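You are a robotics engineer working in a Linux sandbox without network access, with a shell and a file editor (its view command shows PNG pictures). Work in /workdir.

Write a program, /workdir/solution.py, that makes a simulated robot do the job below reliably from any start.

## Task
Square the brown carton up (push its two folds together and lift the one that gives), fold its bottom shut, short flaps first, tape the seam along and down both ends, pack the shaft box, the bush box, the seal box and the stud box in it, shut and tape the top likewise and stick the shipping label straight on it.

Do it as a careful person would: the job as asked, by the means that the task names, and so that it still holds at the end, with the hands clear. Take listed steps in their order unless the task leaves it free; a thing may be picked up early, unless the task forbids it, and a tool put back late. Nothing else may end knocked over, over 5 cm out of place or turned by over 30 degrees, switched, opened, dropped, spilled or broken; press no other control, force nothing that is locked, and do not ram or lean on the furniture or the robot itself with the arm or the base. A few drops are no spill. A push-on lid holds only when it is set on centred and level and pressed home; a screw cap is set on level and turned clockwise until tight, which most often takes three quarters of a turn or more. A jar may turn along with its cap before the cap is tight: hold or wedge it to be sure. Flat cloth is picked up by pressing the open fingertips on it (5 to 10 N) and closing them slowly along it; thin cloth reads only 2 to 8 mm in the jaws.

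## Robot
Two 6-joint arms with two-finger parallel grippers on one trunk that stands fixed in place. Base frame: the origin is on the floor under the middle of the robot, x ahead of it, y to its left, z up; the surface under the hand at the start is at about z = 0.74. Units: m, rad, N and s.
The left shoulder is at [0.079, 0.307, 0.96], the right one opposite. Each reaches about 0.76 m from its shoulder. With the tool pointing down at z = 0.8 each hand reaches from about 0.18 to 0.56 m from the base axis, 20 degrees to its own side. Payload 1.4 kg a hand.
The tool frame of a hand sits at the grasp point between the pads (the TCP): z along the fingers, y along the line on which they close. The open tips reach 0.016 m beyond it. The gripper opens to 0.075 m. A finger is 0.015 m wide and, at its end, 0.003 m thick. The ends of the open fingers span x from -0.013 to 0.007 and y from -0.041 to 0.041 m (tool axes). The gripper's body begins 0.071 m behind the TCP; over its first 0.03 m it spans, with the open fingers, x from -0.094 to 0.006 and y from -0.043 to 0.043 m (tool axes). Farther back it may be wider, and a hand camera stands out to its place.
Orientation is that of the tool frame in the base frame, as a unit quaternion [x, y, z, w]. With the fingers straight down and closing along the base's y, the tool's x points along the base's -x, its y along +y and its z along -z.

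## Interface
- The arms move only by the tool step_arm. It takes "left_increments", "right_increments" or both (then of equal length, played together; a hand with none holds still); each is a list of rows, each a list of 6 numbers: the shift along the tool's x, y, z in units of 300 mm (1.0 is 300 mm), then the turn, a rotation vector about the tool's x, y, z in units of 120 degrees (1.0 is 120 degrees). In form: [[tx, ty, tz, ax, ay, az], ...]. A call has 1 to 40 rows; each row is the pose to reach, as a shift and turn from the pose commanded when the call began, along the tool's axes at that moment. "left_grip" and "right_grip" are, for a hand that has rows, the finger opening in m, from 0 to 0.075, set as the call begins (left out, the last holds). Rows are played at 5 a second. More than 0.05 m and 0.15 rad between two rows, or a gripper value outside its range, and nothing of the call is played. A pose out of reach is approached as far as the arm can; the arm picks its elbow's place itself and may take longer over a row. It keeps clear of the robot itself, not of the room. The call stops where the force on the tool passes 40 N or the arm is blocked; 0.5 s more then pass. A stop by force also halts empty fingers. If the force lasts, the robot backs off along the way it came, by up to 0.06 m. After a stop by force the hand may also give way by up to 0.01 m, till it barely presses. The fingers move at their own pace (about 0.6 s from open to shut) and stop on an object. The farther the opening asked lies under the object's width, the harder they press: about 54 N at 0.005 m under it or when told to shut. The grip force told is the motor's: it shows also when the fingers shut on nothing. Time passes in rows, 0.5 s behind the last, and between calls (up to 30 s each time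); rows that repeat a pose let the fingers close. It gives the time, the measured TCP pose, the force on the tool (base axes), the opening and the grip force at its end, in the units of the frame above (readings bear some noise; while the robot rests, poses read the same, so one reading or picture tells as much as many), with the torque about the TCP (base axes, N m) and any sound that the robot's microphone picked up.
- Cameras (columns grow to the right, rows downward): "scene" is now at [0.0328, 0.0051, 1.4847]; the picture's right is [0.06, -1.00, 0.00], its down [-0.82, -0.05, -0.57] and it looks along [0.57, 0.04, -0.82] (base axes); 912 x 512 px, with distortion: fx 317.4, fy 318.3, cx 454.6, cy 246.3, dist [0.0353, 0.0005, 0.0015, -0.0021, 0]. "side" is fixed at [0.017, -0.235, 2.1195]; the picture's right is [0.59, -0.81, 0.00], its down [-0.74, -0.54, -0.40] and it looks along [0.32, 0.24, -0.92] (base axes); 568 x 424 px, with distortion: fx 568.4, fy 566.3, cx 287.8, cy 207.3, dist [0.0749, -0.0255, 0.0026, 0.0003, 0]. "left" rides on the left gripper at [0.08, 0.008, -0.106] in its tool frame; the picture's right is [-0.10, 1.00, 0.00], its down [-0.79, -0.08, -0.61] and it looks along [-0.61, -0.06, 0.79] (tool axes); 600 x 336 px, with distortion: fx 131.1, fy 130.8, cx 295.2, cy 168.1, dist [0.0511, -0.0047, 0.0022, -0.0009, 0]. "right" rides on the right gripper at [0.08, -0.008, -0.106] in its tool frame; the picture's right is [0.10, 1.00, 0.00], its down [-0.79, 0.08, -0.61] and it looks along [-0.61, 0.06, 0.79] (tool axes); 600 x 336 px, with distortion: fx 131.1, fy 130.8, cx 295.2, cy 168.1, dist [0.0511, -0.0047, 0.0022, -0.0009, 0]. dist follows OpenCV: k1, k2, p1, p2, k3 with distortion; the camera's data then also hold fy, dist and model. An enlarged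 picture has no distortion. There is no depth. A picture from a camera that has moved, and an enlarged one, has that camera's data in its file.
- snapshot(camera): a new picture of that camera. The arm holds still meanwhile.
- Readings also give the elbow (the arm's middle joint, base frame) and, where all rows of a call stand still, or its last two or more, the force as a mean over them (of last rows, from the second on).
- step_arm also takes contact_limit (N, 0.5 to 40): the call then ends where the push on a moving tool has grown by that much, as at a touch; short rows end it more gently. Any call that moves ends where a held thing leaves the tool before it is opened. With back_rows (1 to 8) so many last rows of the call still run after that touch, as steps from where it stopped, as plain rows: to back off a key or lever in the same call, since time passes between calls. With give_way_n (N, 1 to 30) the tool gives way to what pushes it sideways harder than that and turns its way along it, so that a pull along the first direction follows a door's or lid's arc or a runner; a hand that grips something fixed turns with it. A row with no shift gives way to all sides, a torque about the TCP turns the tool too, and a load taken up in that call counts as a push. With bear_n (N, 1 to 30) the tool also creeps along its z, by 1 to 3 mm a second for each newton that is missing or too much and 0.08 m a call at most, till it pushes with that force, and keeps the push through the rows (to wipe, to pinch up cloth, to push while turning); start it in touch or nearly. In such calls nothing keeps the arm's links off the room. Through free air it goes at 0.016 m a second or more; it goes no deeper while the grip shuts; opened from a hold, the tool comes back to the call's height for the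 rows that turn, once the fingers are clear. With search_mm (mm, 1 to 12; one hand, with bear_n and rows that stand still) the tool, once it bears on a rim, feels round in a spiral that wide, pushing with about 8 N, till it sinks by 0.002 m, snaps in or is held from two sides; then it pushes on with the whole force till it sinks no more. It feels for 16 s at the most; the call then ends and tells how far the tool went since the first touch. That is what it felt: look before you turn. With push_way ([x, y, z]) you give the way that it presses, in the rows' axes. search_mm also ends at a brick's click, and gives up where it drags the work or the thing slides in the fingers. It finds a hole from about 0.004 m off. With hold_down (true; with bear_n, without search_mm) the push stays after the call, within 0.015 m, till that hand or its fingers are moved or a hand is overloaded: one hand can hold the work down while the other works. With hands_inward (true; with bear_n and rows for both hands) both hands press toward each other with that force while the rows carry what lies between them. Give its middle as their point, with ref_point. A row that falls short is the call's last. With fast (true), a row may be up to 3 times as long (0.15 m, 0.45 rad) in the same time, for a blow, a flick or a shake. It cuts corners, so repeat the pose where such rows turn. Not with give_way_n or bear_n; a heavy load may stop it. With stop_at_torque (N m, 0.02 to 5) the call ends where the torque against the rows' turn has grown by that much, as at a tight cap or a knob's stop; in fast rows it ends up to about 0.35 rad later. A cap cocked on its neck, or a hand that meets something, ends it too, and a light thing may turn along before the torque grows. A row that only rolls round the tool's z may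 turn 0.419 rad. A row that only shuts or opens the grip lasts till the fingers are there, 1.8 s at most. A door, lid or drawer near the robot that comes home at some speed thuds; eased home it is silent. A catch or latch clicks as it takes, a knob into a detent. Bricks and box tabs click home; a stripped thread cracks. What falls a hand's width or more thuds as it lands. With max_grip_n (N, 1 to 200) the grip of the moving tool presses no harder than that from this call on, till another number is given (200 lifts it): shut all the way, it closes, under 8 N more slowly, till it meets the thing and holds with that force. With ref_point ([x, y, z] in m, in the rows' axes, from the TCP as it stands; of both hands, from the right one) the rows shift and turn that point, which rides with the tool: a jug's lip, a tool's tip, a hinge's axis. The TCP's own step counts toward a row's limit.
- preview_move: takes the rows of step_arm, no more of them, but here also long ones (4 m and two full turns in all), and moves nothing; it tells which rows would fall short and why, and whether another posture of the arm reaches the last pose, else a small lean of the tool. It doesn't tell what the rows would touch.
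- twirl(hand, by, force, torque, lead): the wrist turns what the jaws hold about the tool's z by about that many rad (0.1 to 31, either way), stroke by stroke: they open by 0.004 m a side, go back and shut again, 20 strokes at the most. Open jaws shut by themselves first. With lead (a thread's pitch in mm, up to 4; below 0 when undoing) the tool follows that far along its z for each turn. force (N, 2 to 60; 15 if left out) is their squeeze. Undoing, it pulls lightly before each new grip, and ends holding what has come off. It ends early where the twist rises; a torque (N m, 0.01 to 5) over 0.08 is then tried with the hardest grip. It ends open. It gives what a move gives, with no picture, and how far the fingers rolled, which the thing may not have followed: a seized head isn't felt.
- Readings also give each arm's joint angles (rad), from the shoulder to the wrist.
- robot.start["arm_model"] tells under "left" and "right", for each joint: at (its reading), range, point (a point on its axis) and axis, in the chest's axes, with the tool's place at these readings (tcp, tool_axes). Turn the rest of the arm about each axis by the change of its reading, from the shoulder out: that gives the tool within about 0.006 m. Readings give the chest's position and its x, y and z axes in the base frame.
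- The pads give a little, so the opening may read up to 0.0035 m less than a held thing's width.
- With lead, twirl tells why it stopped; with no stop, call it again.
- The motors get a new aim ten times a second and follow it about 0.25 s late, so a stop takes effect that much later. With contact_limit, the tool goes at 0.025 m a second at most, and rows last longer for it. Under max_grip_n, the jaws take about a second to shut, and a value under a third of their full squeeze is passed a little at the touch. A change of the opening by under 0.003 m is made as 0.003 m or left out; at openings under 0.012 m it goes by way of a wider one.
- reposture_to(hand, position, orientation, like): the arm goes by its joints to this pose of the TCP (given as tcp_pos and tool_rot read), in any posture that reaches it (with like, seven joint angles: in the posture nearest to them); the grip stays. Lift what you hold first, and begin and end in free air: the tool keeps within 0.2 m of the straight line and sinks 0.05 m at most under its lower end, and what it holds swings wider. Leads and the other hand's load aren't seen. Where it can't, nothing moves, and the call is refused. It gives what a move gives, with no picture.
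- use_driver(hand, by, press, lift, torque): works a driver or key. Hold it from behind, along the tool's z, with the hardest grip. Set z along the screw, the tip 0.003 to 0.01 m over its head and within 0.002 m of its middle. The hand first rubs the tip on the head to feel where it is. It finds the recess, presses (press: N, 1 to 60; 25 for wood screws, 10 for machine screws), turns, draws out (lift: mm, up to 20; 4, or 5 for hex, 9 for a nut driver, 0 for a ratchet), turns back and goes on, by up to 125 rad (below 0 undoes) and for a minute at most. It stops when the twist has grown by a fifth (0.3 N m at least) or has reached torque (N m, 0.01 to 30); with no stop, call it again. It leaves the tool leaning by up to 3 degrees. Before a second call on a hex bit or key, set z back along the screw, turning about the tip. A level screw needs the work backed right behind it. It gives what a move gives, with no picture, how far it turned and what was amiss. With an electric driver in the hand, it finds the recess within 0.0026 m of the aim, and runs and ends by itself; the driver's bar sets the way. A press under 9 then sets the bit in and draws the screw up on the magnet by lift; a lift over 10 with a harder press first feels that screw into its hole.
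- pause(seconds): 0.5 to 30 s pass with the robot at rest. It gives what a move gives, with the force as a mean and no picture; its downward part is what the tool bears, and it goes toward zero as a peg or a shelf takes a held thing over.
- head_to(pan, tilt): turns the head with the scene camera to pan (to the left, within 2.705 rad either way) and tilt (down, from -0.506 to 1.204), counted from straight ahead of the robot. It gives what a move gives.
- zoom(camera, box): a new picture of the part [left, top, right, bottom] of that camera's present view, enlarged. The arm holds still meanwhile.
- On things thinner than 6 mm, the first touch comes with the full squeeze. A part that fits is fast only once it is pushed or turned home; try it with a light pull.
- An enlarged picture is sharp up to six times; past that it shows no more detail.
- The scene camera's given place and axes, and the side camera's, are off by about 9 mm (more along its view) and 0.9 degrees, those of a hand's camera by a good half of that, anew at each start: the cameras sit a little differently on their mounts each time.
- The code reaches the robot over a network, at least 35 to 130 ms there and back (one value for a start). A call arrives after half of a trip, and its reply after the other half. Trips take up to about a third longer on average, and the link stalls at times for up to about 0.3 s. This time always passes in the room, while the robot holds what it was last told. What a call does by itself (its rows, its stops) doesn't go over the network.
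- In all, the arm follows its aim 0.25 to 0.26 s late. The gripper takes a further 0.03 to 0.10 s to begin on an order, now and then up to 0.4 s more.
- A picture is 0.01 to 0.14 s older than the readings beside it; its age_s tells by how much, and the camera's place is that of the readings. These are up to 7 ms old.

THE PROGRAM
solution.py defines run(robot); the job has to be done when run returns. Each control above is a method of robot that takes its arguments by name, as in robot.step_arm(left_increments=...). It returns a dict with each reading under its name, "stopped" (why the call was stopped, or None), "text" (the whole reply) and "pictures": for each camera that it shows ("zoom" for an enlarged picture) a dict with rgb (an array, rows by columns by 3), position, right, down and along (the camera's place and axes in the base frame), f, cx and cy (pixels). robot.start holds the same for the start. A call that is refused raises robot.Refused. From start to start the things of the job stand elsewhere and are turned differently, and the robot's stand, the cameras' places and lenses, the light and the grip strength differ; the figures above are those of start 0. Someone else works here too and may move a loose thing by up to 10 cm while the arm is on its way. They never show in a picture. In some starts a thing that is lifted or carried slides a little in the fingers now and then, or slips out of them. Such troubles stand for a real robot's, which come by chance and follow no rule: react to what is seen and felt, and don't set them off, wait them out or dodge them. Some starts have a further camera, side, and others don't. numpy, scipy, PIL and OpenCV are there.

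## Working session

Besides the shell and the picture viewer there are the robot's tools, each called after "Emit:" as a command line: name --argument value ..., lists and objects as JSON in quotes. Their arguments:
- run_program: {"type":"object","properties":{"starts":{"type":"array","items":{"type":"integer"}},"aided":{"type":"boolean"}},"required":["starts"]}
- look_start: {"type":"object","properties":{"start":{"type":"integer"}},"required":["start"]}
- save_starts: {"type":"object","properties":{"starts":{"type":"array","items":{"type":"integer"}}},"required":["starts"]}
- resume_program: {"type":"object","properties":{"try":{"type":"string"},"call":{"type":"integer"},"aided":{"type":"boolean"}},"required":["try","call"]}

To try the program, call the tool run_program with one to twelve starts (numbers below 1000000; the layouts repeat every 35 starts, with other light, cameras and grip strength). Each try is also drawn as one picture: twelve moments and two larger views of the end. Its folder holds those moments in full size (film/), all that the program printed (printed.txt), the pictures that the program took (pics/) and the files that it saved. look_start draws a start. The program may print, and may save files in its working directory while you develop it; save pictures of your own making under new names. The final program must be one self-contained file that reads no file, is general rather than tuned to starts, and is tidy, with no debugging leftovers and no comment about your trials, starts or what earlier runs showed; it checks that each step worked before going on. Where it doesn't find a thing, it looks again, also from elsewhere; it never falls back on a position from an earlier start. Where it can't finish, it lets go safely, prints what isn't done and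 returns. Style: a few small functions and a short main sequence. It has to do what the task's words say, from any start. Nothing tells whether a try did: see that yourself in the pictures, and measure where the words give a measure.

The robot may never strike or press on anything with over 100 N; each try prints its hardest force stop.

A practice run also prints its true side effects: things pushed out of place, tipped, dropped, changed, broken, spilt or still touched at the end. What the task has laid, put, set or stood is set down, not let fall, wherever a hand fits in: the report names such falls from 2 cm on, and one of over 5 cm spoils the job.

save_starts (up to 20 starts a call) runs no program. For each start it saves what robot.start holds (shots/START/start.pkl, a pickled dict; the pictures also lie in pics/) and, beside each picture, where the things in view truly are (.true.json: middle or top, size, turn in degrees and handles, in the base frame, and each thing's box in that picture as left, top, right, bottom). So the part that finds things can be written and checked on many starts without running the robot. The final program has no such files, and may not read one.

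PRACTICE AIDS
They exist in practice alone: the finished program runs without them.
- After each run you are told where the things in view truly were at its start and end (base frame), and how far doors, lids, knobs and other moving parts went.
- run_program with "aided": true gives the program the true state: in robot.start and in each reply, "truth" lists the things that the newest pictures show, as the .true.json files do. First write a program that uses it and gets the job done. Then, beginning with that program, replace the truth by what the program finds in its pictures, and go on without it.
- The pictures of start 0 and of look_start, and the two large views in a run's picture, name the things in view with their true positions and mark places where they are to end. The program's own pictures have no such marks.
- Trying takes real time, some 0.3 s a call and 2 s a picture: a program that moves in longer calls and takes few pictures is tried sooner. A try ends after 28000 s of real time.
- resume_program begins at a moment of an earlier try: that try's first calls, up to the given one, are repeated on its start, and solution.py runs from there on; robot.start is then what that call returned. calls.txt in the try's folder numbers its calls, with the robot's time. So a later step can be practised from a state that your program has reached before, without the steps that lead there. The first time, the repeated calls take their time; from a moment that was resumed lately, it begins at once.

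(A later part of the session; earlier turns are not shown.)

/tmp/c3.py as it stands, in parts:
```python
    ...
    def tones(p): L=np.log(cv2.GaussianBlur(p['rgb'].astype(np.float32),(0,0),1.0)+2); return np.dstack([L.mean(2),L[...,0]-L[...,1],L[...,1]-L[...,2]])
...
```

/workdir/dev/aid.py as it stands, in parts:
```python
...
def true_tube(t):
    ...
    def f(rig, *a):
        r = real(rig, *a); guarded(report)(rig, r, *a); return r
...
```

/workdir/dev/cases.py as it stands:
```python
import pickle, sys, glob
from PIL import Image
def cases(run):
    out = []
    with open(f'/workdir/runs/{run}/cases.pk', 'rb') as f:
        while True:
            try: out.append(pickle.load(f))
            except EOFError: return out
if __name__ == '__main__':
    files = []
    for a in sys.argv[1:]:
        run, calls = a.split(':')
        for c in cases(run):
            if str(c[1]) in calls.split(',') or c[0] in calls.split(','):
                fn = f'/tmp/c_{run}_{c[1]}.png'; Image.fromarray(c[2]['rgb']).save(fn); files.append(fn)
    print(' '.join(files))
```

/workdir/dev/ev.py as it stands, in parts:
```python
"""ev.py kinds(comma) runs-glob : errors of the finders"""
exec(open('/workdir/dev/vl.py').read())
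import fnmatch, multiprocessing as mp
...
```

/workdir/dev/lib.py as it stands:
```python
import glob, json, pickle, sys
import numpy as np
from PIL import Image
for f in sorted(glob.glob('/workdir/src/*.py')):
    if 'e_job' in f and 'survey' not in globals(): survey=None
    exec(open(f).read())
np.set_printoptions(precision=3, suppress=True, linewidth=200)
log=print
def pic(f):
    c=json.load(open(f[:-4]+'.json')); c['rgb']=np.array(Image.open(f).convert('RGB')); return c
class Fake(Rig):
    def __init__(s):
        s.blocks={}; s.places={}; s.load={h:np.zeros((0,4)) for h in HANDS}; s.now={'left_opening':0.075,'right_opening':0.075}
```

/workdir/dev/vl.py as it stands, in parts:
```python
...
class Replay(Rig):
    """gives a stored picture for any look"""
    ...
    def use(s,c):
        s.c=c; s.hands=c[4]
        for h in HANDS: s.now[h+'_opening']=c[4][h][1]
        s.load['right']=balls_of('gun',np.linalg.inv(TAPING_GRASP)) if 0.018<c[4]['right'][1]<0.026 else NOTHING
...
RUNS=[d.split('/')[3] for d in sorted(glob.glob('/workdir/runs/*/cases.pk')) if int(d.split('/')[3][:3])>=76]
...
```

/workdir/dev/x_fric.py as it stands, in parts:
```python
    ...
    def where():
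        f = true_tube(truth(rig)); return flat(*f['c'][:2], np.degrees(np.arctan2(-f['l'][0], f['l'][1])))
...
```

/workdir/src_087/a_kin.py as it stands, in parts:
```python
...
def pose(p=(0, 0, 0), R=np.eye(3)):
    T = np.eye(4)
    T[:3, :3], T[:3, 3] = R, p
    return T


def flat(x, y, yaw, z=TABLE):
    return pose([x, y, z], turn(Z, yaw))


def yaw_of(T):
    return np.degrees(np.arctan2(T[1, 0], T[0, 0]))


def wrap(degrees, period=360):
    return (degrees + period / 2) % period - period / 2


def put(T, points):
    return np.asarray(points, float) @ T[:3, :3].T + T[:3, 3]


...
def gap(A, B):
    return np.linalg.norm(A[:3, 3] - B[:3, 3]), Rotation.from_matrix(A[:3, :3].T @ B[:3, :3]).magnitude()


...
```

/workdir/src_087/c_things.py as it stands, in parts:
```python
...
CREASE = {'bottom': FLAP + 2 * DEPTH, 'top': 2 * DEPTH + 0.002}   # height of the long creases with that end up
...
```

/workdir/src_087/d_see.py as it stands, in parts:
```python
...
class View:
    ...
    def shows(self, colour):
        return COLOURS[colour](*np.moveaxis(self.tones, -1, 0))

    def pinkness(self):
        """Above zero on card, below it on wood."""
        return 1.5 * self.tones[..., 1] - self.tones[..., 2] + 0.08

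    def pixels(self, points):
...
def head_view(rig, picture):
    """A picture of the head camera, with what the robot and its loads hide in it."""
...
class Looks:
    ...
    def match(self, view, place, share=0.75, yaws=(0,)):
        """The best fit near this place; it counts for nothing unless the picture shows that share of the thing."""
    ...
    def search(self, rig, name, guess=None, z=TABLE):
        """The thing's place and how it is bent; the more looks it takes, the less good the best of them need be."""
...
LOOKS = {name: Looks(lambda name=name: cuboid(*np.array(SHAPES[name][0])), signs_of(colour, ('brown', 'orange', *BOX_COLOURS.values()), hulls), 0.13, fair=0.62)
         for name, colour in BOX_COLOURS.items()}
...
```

View /workdir/v/a.png

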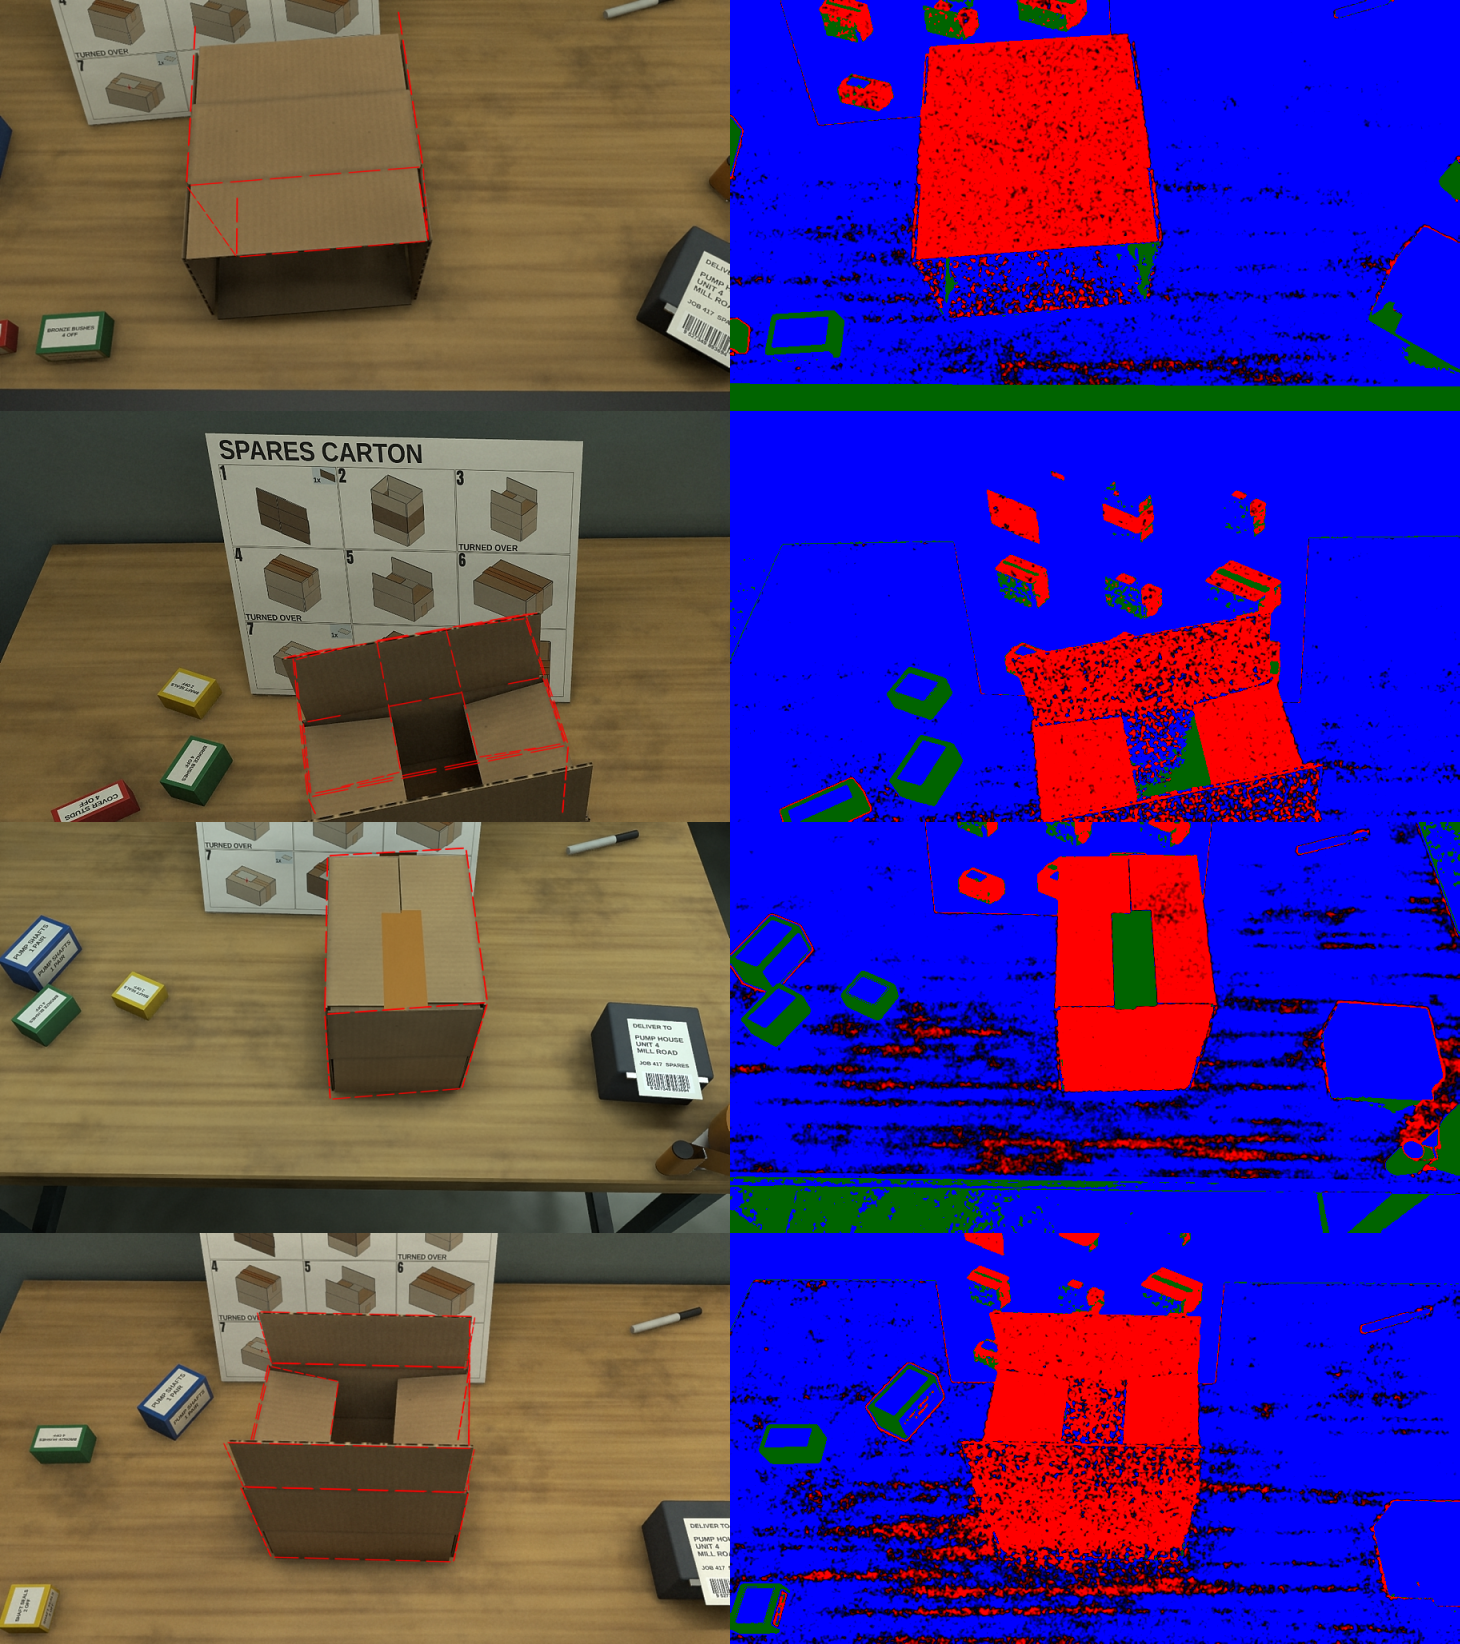

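```bash
cd /workdir; cat > /tmp/sv.py <<'E'
exec(open('/workdir/dev/vl.py').read())
K=float(sys.argv[1])
def card_signs(view):
    pink = view.pinkness() + K * np.maximum(0, -view.tones[..., 0] - 0.45)
    return np.where(view.shows('brown'), np.clip(pink / 0.025, -1, 1), -1.0 * view.shows('grey')) * ~view.hidden * (view.tones[..., 0] > -1.6)
for k,L in LOOKS.items():
    if k in('tube','tipped') or k.split()[0] in CREASE: L.signs=card_signs
rng=np.random.default_rng(0); out=[]
for run in sorted(r for r in RUNS if r[:3] in('084','087')):
    cs=[c for c in cases(run) if c[0].startswith('fit') and (c[0][4:] in('tube','tipped') or c[0].split()[1] in CREASE)]
    for i,c in enumerate(cs):
        name=c[0][4:]; f=true_tube(c[3]); d=rng.normal(0,1,3)
        if not f or not (c[5][1]<0.78 or i%9==0): continue
        C=flat(*f['c'][:2],np.degrees(np.arctan2(-f['l'][0],f['l'][1])))
        if (abs(f['a'][2])>0.95)==(name in('tube','tipped')): continue
        if name.startswith('bottom') != (f['c'][2]>0.85) and name not in('tube','tipped'): continue
        if name=='tube': C=C@pose([0,0.087*np.cos(np.radians(f['s'])),0])
        r=Replay(); r.use(c); r.mount,r.grey=c[6]; v=head_view(r,c[2])
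        if np.linalg.norm(v.pixels(put(C,LOOKS[name].middle))-v.size/2)>120: continue
        s=LOOKS[name].match(v,C@flat(0.008*d[0],0.008*d[1],2*d[2],0),0.3)
        out.append((run,c[1],name,round(gap(s.place,C)[0]*1000),round(wrap(yaw_of(s.place)-yaw_of(C),180),1),round(s.quality,2)))
pickle.dump(out,open(f'/tmp/sv{K}.pk','wb'))
E
(timeout 400 python3 /tmp/sv.py 0 > /tmp/sv0.log 2>&1 &) ; (timeout 400 python3 /tmp/sv.py 0.12 > /tmp/sv1.log 2>&1 &)
cat > /tmp/hp.py <<'E'
import glob,re,numpy as np
for d in sorted(glob.glob('/workdir/runs/08[347]_start*')):
    last=None; st=[]
    for l in open(d+'/t.txt'):
        L=re.search(r'L\[(-?\d+), (-?\d+), (-?\d+)\]F\[(-?\d+)',l)
        if 'track<swing_to' in l: last=(int(L[1]),int(L[3]),int(L[4]))
        if 'hold_down<bring_gun' in l and 'travel' not in l:
            e='t' if ',79' in l.replace(' ','')[:70].split('/')[0][-5:] else 'b'
            g=lambda k: int((re.search(k+r'=(-?\d+)',l) or [0,0])[1])
            far,near=(g('bbf'),g('fbf')) if e=='b' else (g('ftf'),g('btf'))
            o=int(re.search(r'\]o(\d+)',l)[1]); st.append((far,near,int(L[1]),int(L[3])-(189.5 if e=='b' else 106.5),o))
            if 'track<' not in l:
                es=[]
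                for far,near,x,up,o in st:
                    if 55<far<88 and 55<near<88:
                        a,b=1/np.tan(np.radians(far)),1/np.tan(np.radians(near))
                        es.append(((87-o/2)*(a-b))/(a+b)-x)
                if last: print(d[-12:],e,'pinch err',np.sign(last[0])*88-last[0],'z',last[1],'hold err',np.round(es),[s[:2] for s in st[1:4]])
                st=[]; last=None
E
python3 /tmp/hp.py
```

```text
/083_start63 b pinch err 10 z 249 hold err [ 6.  8. 11. 19.] [(56, 56), (65, 66), (73, 75)]
/083_start67 b pinch err -1 z 249 hold err [-9. -8. -8.] [(54, 53), (61, 58), (69, 65)]
/083_start67 t pinch err 0 z 163 hold err [-5. -5. -7. -1.] [(54, 52), (61, 58), (70, 67)]
/083_start71 b pinch err 10 z 256 hold err [ 6.  8.  8. 12.] [(57, 58), (66, 66), (75, 75)]
/083_start71 t pinch err 3 z 165 hold err [ 7.  7. 11.] [(54, 59), (64, 68), (74, 77)]
/083_start72 b pinch err 17 z 252 hold err [10. 11. 26.] [(55, 59), (66, 69), (74, 76)]
/083_start72 t pinch err 15 z 164 hold err [] [(12, 12), (11, 12), (10, 12)]
/083_start73 b pinch err 0 z 250 hold err [ -9. -13. -14.] [(58, 52), (65, 56), (72, 62)]
/083_start73 t pinch err -5 z 165 hold err [ -6.  -7. -11.] [(56, 51), (62, 56), (71, 62)]
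/083_start78 b pinch err 13 z 256 hold err [ 7.  9. 11. 11.] [(57, 60), (65, 68), (75, 77)]
/083_start78 t pinch err 3 z 169 hold err [ 5.  6.  8. 19.] [(56, 57), (64, 66), (75, 77)]
/083_start86 b pinch err 10 z 251 hold err [ 8.  9. 12. 18.] [(57, 59), (66, 66), (75, 76)]
/083_start86 t pinch err 9 z 162 hold err [ 9. 12.] [(54, 61), (64, 71), (74, 79)]
/083_start90 b pinch err 13 z 258 hold err [11. 11. 14.] [(60, 64), (68, 71), (75, 78)]
/083_start90 t pinch err 3 z 169 hold err [ 8. 13.] [(54, 61), (67, 72), (78, 82)]
084_start105 b pinch err 6 z 250 hold err [ 1.  0. -1. -0.] [(58, 56), (65, 62), (74, 71)]
084_start111 b pinch err 3 z 252 hold err [-3. -2. -5.] [(56, 53), (63, 59), (70, 68)]
084_start111 t pinch err -2 z 161 hold err [-2. -3. -3.] [(56, 53), (63, 61), (72, 70)]
084_start112 b pinch err 0 z 251 hold err [ -7. -10. -10.] [(56, 52), (65, 56), (73, 63)]
084_start112 t pinch err -4 z 161 hold err [-5. -7. -8.] [(56, 51), (63, 56), (72, 64)]
084_start117 b pinch err 12 z 248 hold err [10.  8.  9.] [(60, 64), (71, 72), (80, 81)]
084_start117 t pinch err 12 z 163 hold err [8. 5. 6.] [(58, 62), (70, 73), (82, 83)]
084_start120 b pinch err -4 z 248 hold err [ -9.  -9. -11.] [(57, 54), (63, 58), (71, 65)]
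084_start120 t pinch err -5 z 158 hold err [-7. -7. -8.] [(57, 52), (64, 57), (71, 65)]
084_start123 b pinch err 5 z 253 hold err [-2. -0.  4.] [(54, 54), (61, 62), (69, 70)]
084_start123 t pinch err 1 z 162 hold err [0. 1. 1.] [(55, 54), (61, 62), (68, 70)]
084_start126 b pinch err 11 z 253 hold err [ 7.  8.  8. 12.] [(56, 58), (63, 65), (72, 73)]
084_start126 t pinch err 3 z 164 hold err [ 4.  6. 10. 13.] [(56, 58), (63, 67), (72, 76)]
084_start131 b pinch err 1 z 251 hold err [-6. -6. -7.] [(56, 53), (65, 58), (71, 65)]
084_start131 t pinch err -5 z 165 hold err [-5. -5. -8.] [(56, 52), (63, 59), (71, 68)]
/084_start87 b pinch err 10 z 254 hold err [10. 10. 10. 25.] [(56, 60), (68, 70), (77, 78)]
/084_start87 t pinch err 3 z 170 hold err [4. 6. 5.] [(57, 60), (67, 70), (77, 79)]
/084_start93 b pinch err -8 z 250 hold err [-1. -1. -3.] [(55, 54), (62, 60), (69, 68)]
087_start145 b pinch err 0 z 249 hold err [-8. -9. -9.] [(56, 52), (62, 56), (70, 63)]
087_start145 t pinch err -1 z 164 hold err [-6. -6. -8.] [(54, 52), (60, 56), (69, 65)]
087_start149 b pinch err 3 z 250 hold err [-1. -2. -1.] [(56, 53), (64, 62), (72, 70)]
087_start149 t pinch err -4 z 162 hold err [-2. -2. -3.] [(56, 54), (64, 60), (72, 69)]
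087_start151 b pinch err 4 z 252 hold err [-3. -3. -7.] [(55, 52), (66, 61), (71, 66)]
087_start151 t pinch err -2 z 163 hold err [-2. -2. -2.] [(56, 53), (63, 60), (71, 68)]
087_start153 b pinch err 0 z 250 hold err [ -8. -11. -13.] [(56, 52), (64, 56), (72, 63)]
087_start153 t pinch err -8 z 164 hold err [-7. -9. -9.] [(56, 52), (62, 57), (72, 65)]
087_start159 b pinch err 7 z 256 hold err [5. 4. 4. 5.] [(57, 57), (65, 65), (75, 75)]
087_start159 t pinch err -1 z 172 hold err [3. 2. 6. 0.] [(56, 57), (65, 66), (75, 77)]
087_start162 b pinch err 9 z 260 hold err [] [(53, 52), (61, 52), (71, 52)]
087_start164 b pinch err -7 z 249 hold err [-16. -18.] [(56, 48), (63, 52), (69, 57)]
087_start167 b pinch err -4 z 250 hold err [] [(58, 53), (54, 53), (54, 57)]
087_start169 b pinch err 14 z 264 hold err [6. 8. 6.] [(59, 61), (69, 71), (77, 78)]
087_start169 t pinch err 3 z 175 hold err [4. 4. 5.] [(58, 59), (67, 69), (77, 79)]
087_start170 b pinch err -3 z 249 hold err [] [(56, 53), (65, 53), (54, 58)]
```

```bash
cd /workdir && wc -l src/*.py && ls /tmp/sv*.pk /tmp/sv*.log 2>/dev/null; tail -n 3 /tmp/sv0.log /tmp/sv1.log; sed -n 1,330p src/e_job.py
```

```text
   290 src/a_kin.py
   202 src/b_rig.py
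    56 src/c_things.py
   649 src/d_see.py
  1322 src/e_job.py
  2519 total
/tmp/sv0.log
/tmp/sv1.log
==> /tmp/sv0.log <==

==> /tmp/sv1.log <==


# ---------------------------------------------------------------- picking and placing

def pick(rig, hand, name, grasp, width, force):
    """Takes a thing by this grasp (a pose in its frame) and lifts it a little; False if the jaws missed it."""
    place, gun = rig.places[name], name == 'gun'
    T, above = place @ grasp, (0.07 if gun else 0.055) * Z
    behind = moved(T, -0.022 * gun * place[:3, 0])
    rig.travel(hand, moved(behind, above), min(0.075, width + 0.03))
    if has_moved(rig, hand, name):
        return False
    rig.track({hand: [moved(behind, above - 0.015 * Z), behind] + [T] * gun}, cap=3)
    rig.grip(hand, 0, force)
    rig.shift(**{hand: above - 0.017 * Z})
    if abs(rig.opening(hand) - width) > 0.007:
        rig.move({hand: T})
        rig.grip(hand, 0.075)
        rig.shift(**{hand: above})
        return False
    rig.holds[hand], rig.grasps[hand], rig.load[hand] = name, grasp, balls_of(name, np.linalg.inv(grasp))
    del rig.blocks[name]
    return True


def persist(rig, action):
    """Does something with a thing in the hand, and begins anew if the thing slips out."""
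    for _ in range(4):
        try:
            return action()
        except Slipped as slip:
            print(slip)
            rig.withdraw()
            find(rig, slip.name)
    raise Trouble('a thing kept slipping from the fingers')


def release(rig, hand, place, spread=0.03):
    name = rig.holds.pop(hand)
    rig.grip(hand, min(0.075, rig.opening(hand) + spread))
    rig.load[hand] = NOTHING
    note(rig, name, place)


def set_down(rig, hand, place):
    T, up = place @ rig.grasps[hand], 0.075 if rig.holds[hand] == 'gun' else 0.065
    rig.travel(hand, moved(T, 0.04 * Z), step=0.03)
    rig.track({hand: moved(T, 0.015 * Z)}, tries=2)
    rig.move({hand: [moved(rig.told[hand], -0.015 * Z), moved(T, -0.002 * Z)]}, 0.008)
    release(rig, hand, place)
    rig.shift(**{hand: up * Z})


def on_table(rig, points):
    """How far the outermost of these points lies inside the table's edges."""
    return -clearance(np.c_[points[:, :2], np.full((len(points), 2), [-1, 0])][:, None], [rig.table]).max()


def spots(xs, ys, yaws, z=TABLE):
    return [flat(x, y, yaw, z) for x in xs for y in ys for yaw in yaws]


def slide(rig, paths, down, cap):
    """Sets the fingertips down on a thing, and takes it along their paths from where they come to stand."""
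    for hand, path in paths.items():
        rig.travel(hand, moved(path[0], 0.03 * Z), 0)
    rig.track({hand: moved(path[0], 0.012 * Z) for hand, path in paths.items()}, cap=3, tries=2)
    rig.slacken(*paths)
    rig.move({hand: [path[0], pushing(hand, path[0], -down * Z)] for hand, path in paths.items()}, 0.01)
    offsets = {hand: (tip_of(rig.at(hand)) - tip_of(path[0])) * [1, 1, 0] for hand, path in paths.items()}
    count = min(map(len, paths.values()))
    for k in (*range(1, count), count - 1):
        ways = {hand: unit_rows(tip_of(path[k]) - tip_of(path[k - 1])) for hand, path in paths.items()}
        rig.track({hand: rig.level(hand, moved(path[k], offsets[hand] + 0.005 * ways[hand])) for hand, path in paths.items()},
                  cap, step=0.012, push={hand: 2 * way - down * Z for hand, way in ways.items()})
    rig.shift(**dict.fromkeys(paths, 0.05 * Z))


def drag(rig, start, goal, points, down):
    """Slides the carton with a fingertip of each hand on its top, at the first of that hand's points that serves."""
    longest = max(np.linalg.norm(put(goal, point) - put(start, point)) for hand in HANDS for point in points[hand])
    places = [between(start, goal, s) for s in np.linspace(0, 1, 2 * int(longest / 0.05) + 3)]
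    paths, some = {}, slice(None, None, len(places) // 2)
    for hand in HANDS:
        def room(path):
            between_arms = min((apart([left], [right]) for left, right in zip(paths.get('left', [])[some], path[some])), default=1)
            return min(0.012, between_arms - 0.005, rig.rate(hand, [moved(T, up * Z) for T in path[some] for up in (0.01, 0.035)], ('carton',)))

        paths[hand] = best([[tip(put(C, point), aim(-azimuth * SIGN[hand], lean)) for C in places]
                            for point in points[hand] for lean in (20, 10, 30) for azimuth in (45, 20, 70, 0)], room, -0.007)
    slide(rig, paths, down, 4.5)


# ---------------------------------------------------------------- the gun

TAPING_GRASP = pose(HANDLE, aim(180))


def plain_grasp(lean):
    return pose(HANDLE, aim(0, lean))


def gun_room(rig, place, grasps):
    """Room to spare for the gun at this place, and for the hand at these grasps."""
    balls = balls_of('gun', moved(place, 0.012 * Z))
    room = clearance(balls[None], rig.obstacles(('gun', 'table')))[0]
    return min(room, on_table(rig, balls[6:]), *(rig.rate('right', moved(place @ G, up * Z), ('gun',), 0.05) + 0.3 * (up - 0.01) for G in grasps for up in (0.01, 0.05)))


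def take_gun(rig, grasp):
    for _ in range(4):
        if 'right' in rig.holds:
            return
        find(rig, 'gun')
        if not pick(rig, 'right', 'gun', grasp, 0.022, 200):
            rig.retire('right')
    if 'right' not in rig.holds:
        raise Trouble('the tape gun could not be taken')


def move_gun(rig, grasp, place):
    def carry():
        take_gun(rig, grasp)
        set_down(rig, 'right', place)

    persist(rig, carry)


def turning_place(rig, C, height, lean):
    """The room at the place on the carton where the gun can lie so that the hand can take it either way round, and that place."""
    def room(T):
        poses = [moved(T @ G, up * Z) for G in (plain_grasp(lean), TAPING_GRASP) for up in (0.02, 0.055)]
        spare = 0.1 * margin('right', poses)
        return spare - 0.05 if spare < 0 else min(clearance(balls_of('gun', T)[None], rig.obstacles(('gun', 'carton', 'table')))[0], rig.rate('right', poses, ('gun', 'carton'), 0.05))

    xs, ys = (np.arange(-0.06, 0.07, 0.03), np.arange(-0.24, 0.04, 0.03)) if height < 0.05 else ((-0.03, 0), (-0.06, -0.03, 0, 0.03))
    places = [pose(put(C, [x, y, height]), turn(Z, yaw)) @ pose([-0.03, 0, 0]) for x in xs for y in ys for yaw in range(-100, -20, 10)]
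    return highest(places, room)


def park_gun(rig):
    """Lays the gun, held for taping, as far to the right as there is room."""
    places = spots(np.arange(0.25, 0.6, 0.03), np.arange(-0.63, -0.1, 0.03), range(75, 300, 15))
    places = sorted((T for T in places if margin('right', T @ TAPING_GRASP) > 0.12), key=lambda T: balls_of('gun', T)[:, 1].max())
    place = next((T for T in places if gun_room(rig, T, [TAPING_GRASP]) > 0.012), None)
    if place is None:
        raise Trouble('there is no room for the tape gun')
    move_gun(rig, TAPING_GRASP, place)


def home_lean(rig, ignore=()):
    return best((15, 25, 8, 0), lambda lean: min(0.015, rig.rate('right', [moved(rig.places['gun home'] @ plain_grasp(lean), up * Z) for up in (0, 0.065)], ('gun', 'table') + ignore)))


def ready_gun(rig):
    """Turns the gun round, since the wrist can tape with it only when it holds it back to front."""
    lean = home_lean(rig)
    move_gun(rig, plain_grasp(lean), turning_place(rig, rig.places['carton'], 0.012, lean)[1])
    park_gun(rig)


FINISHING = [C for yaw in (25, 0, 90) for C in spots((0.44, 0.48, 0.41), (0.05, 0.09, 0.13), [yaw])]


def return_gun(rig):
    """Lays the gun where it was found; if need be, it is first turned round again on the finished carton."""
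    def room(C):
        beside = clearance(balls_of('gun', home)[None], [block(C, *SHAPES['top shut'][0])])[0]
        return min(0.018, standing_room(rig, C, 0.1), beside - 0.025, turning_place(rig, C, top, lean)[0])

    home, top, lean = rig.places['gun home'], CREASE['top'] + 0.003, home_lean(rig, ('carton',))
    if rig.places['gun'][2, 3] < TABLE + 0.05 and not near(rig.places['gun'], home, 0.1, 45):
        C = slide_shut(rig, 'top shut', best(FINISHING, room), lambda C, tries: room(C) > 0.01 - 0.003 * tries)
        rig.retire('left')
        move_gun(rig, TAPING_GRASP, turning_place(rig, C, top, lean)[1])
    for _ in range(3):
        move_gun(rig, plain_grasp(lean), home)
        rig.retire()
        if near(find(rig, 'gun'), home, 0.03, 20):
            return
    raise Trouble('the tape gun does not lie where it was found')


# ---------------------------------------------------------------- squaring and turning

def at_fold(C, hand, point, lean=45):
    return C @ tip(point, turn(X, -lean * SIGN[hand]) @ aim(0))


def fold_at(angle):
    """The right fold of the carton as it is opened."""
    return np.array([0, -0.12, 0.004]) + 0.168 * turn(X, -angle) @ -Y


def clamp(C, hand, centre, pitch, out=0.0):
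    """Fingertips against an end wall."""
    R = turn(Y, pitch) @ axes(turn(X, -78 * SIGN[hand]) @ -Z, Z)
    return C @ tip(centre + (0.12 + out) * SIGN[hand] * Y - 0.005 * R[:, 0], R)


# For each quarter turn: the tilts (0 is bottom up), how far the bottom reaches, the grip point and the jaws' opening.
# The carton may pivot on the fingertips, so it is gripped toward the side that is to come up. Number 0 only carries it.
TURNS = {0: ((0, 0), DEPTH + FLAP, np.array([0, 0, 0.02]), 0.05),
         1: ((-90, 0), DEPTH + FLAP, np.array([-0.026, 0, 0.008]), 0.013),
         2: ((0, -90), DEPTH + 0.004, np.array([0.042, 0, 0]), 0.013),
         3: ((-90, -180), DEPTH + 0.004, np.array([0.031, 0, 0.008]), 0.013)}


def quarter_turn(number, start, goal):
    """Frames, grip points and angles by which the carton is turned."""
    tilts, bottom, grip, _ = TURNS[number]

    def height(tilt):
        up = np.cos(np.radians(tilt))
        return max(-up * bottom, up * (DEPTH + FLAP)) + 0.089 * abs(np.sin(np.radians(tilt)))

    shares = np.r_[0, np.linspace(0, 1, 10), 1]
    lifts = np.r_[0, 0.015, np.full(9, 0.027 if number else 0.015), 0]
    turned = shares * (tilts[1] - tilts[0])
    return [(between(start, goal, s), (height(tilts[0] + a) + lift) * Z + turn(Y, a) @ grip, a + 90 * (number != 1))
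            for s, a, lift in zip(shares, turned, lifts)]


def turn_plan(rig, number, start, goal, ignore=()):
    """The room that a quarter turn leaves, and each hand's best roll for it."""
    stages, rolls, spare = quarter_turn(number, start, goal), {}, 1

    def rate(hand, roll):
        poses = [clamp(C, hand, p, a + roll) for C, p, a in stages[4:9:2]]
        poses += [clamp(C, hand, p, a + roll, out) for C, p, a in (stages[0], stages[-1]) for out in (0, 0.02)]
        return rig.rate(hand, poses, ('carton',) + ignore, TURNS[number][3])

    for hand in HANDS[::-1]:
        room, rolls[hand] = max((rate(hand, roll), roll) for roll in (-90, -75, -60, -45))
        spare = min(spare, room)
        if ignore and spare < -0.01:
            break
    return spare, rolls


def stations():
    """Places where the carton faces the robot, so that both hands reach it alike."""
    return [flat(x, y, np.degrees(np.arctan2(y, x - 0.06)) + skew)
            for x in (0.39, 0.42, 0.45, 0.48) for y in np.arange(0, 0.21, 0.03) for skew in (-6, -3, 0, 3)]


def outline(C, low, high):
    return put(C, [[x, y, 0] for x in (low[0], high[0]) for y in (low[1], high[1])])


def standing_room(rig, C, half):
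    """Room round the carton that reaches so far across, and how safely it stands on the table."""
    rim = np.vstack([rod([x, -0.125, 0.03], [x, 0.125, 0.03], 0, 4) for x in (-half, half)])
    return min(clearance(np.c_[put(C, rim[:, :3]), rim[:, 3]][None], rig.obstacles(('carton', 'table', *BOXES)))[0],
               on_table(rig, outline(C, [-0.04, -0.12], [0.04, 0.12])) - 0.015)


def rate_station(rig, C):
    room = min(standing_room(rig, C, 0.137), 0.01 + 0.1 * pinch_hold('bottom', 1, [(C, 0)])[0])
    return room if room < -0.02 else min(room, short_flap_room(rig, C, 'bottom') + 0.004, *(turn_plan(rig, n, C, C, tuple(BOXES))[0] for n in (1, 2, 3)))


def rate_bench(rig, C):
    """How well the open carton stands for packing and for folding its short top flaps."""
    return min(standing_room(rig, C, 0.1), 0.1 * margin('left', inside(C, 'stud box', *PACKING['stud box'][:2], 0.02, 0)),
               0.1 * pinch_hold('top', -1, [(C, 0), (C, TRAP)])[0], short_flap_room(rig, C, 'top'))


def rate_squaring(rig, C, station):
    boxes = tuple(BOXES)
    poses = {'left': [at_fold(C, 'left', [0, 0.14, 0.02]), at_fold(C, 'left', [0, 0.12, 0.03], 62)],
             'right': [nudge(C, 0.01, 0, 0.03), cradle(C, 10, 0.06), cradle(C, 90), cradle(C, 135)]}
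    rim = np.vstack([rod([x, -0.29, 0.02], [x, 0.12, 0.02], 0, 9) for x in (-0.137, 0, 0.137)])
    room = clearance(np.c_[put(C, rim[:, :3]), rim[:, 3]][None], rig.obstacles(boxes + ('carton', 'table')))[0]
    spare = min(room, on_table(rig, outline(C, [-0.05, -0.29], [0.05, 0.14])) - 0.01,
                *(rig.rate(hand, poses[hand], boxes + ('carton', 'table')) for hand in HANDS))
    return spare - 0.02 if spare < -0.02 else min(spare, turn_plan(rig, 1, C, station, boxes)[0])


def flat_room(C):
    return block(C, [-0.145, -0.3, 0], [0.145, 0.135, 0.2])


def best_place(options, score, least):
    """The best of these places on the table, made better yet by small steps."""
    rough = best(options, score, least)
    return flat(*climb(lambda values: score(flat(*values)), np.r_[rough[:2, 3], yaw_of(rough)], (0.01, 0.015, 3), 2)[1])


def choose_places(rig):
    """Where the carton is turned, where it is packed, where it is squared and where it is taped."""
    def squaring_score(C):
        return (min(rate_squaring(rig, C, station), 0.012) - 0.01 * gap(C, rig.places['carton'])[0]
                - 0.002 * sum(stands_clear(name, rig.places[name], ([flat_room(C)], None)) < 0 for name in awkward))

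    station = best_place(stations(), lambda C: min(rate_station(rig, C), 0.01) - 0.02 * gap(C, flat(0.44, 0, 0))[0], -0.02)
    bench = best([station] + spots((0.39, 0.42, 0.45), (0, 0.04, 0.08), (0, 8)), lambda C: min(rate_bench(rig, C), 0.01) - 0.01 * gap(C, station)[0], 0)
    awkward = [name for name in BOXES if not box_grasps(rig, name, rig.places[name])]
    squaring = best_place(spots(np.arange(0.38, 0.49, 0.02), np.arange(0, 0.22, 0.03), range(-1, 24, 6)), squaring_score, -0.02)
    rig.places.update(station=station, bench=bench, squaring=squaring, **{end + ' taping': taping_place(rig, end, bench) for end in CREASE})


LEFT_FOLD, RUN_UP, JAWS = 0.121 * Y, 0.016 * Y, 0.028


def squeeze(C, right, fold, force, left_lean=38, lift=1):
    """Commands under which the right hand, at this pose, pushes its fold toward the left fingertip."""
    way = C[:3, :3] @ unit(LEFT_FOLD - fold) * force
    return {'left': pushing('left', at_fold(C, 'left', LEFT_FOLD, left_lean), -way * [0.85, 0.85, 0] - (2 + 0.25 * force) * Z),
            'right': pushing('right', right, way + lift * Z)}


def span(rig):
    return np.linalg.norm(tip_of(rig.at('left')) - tip_of(rig.at('right')))


def nudge(C, jaws, angle, out=0.0):
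    """The right hand with its upper fingertip in the middle of the fold; at angle 0 the lower one is on the table."""
    reach = (jaws / 2 + 0.003) * np.sqrt(0.5)
    return at_fold(C, 'right', fold_at(angle) + [0, -0.002 - reach - out, reach - 0.006])


def meet_folds(rig, C, jaws):
    """Stands the left fingertip on the table as a stop and pushes the carton up to it; C is where it then lies."""
    poses = {'left': at_fold(C, 'left', LEFT_FOLD, 38), 'right': nudge(C, jaws, 0, 0.03)}
    for hand, T in poses.items():
        rig.travel(hand, moved(T, 0.035 * Z), jaws * (hand == 'right'))
    rig.track({hand: moved(T, 0.012 * Z) for hand, T in poses.items()}, cap=3)
    rig.move({hand: [T, pushing(hand, T, -(7 if hand == 'left' else 3) * Z)] for hand, T in poses.items()}, 0.008)
    hover = (rig.at('right')[2, 3] - poses['right'][2, 3] + 0.002) * Z
```

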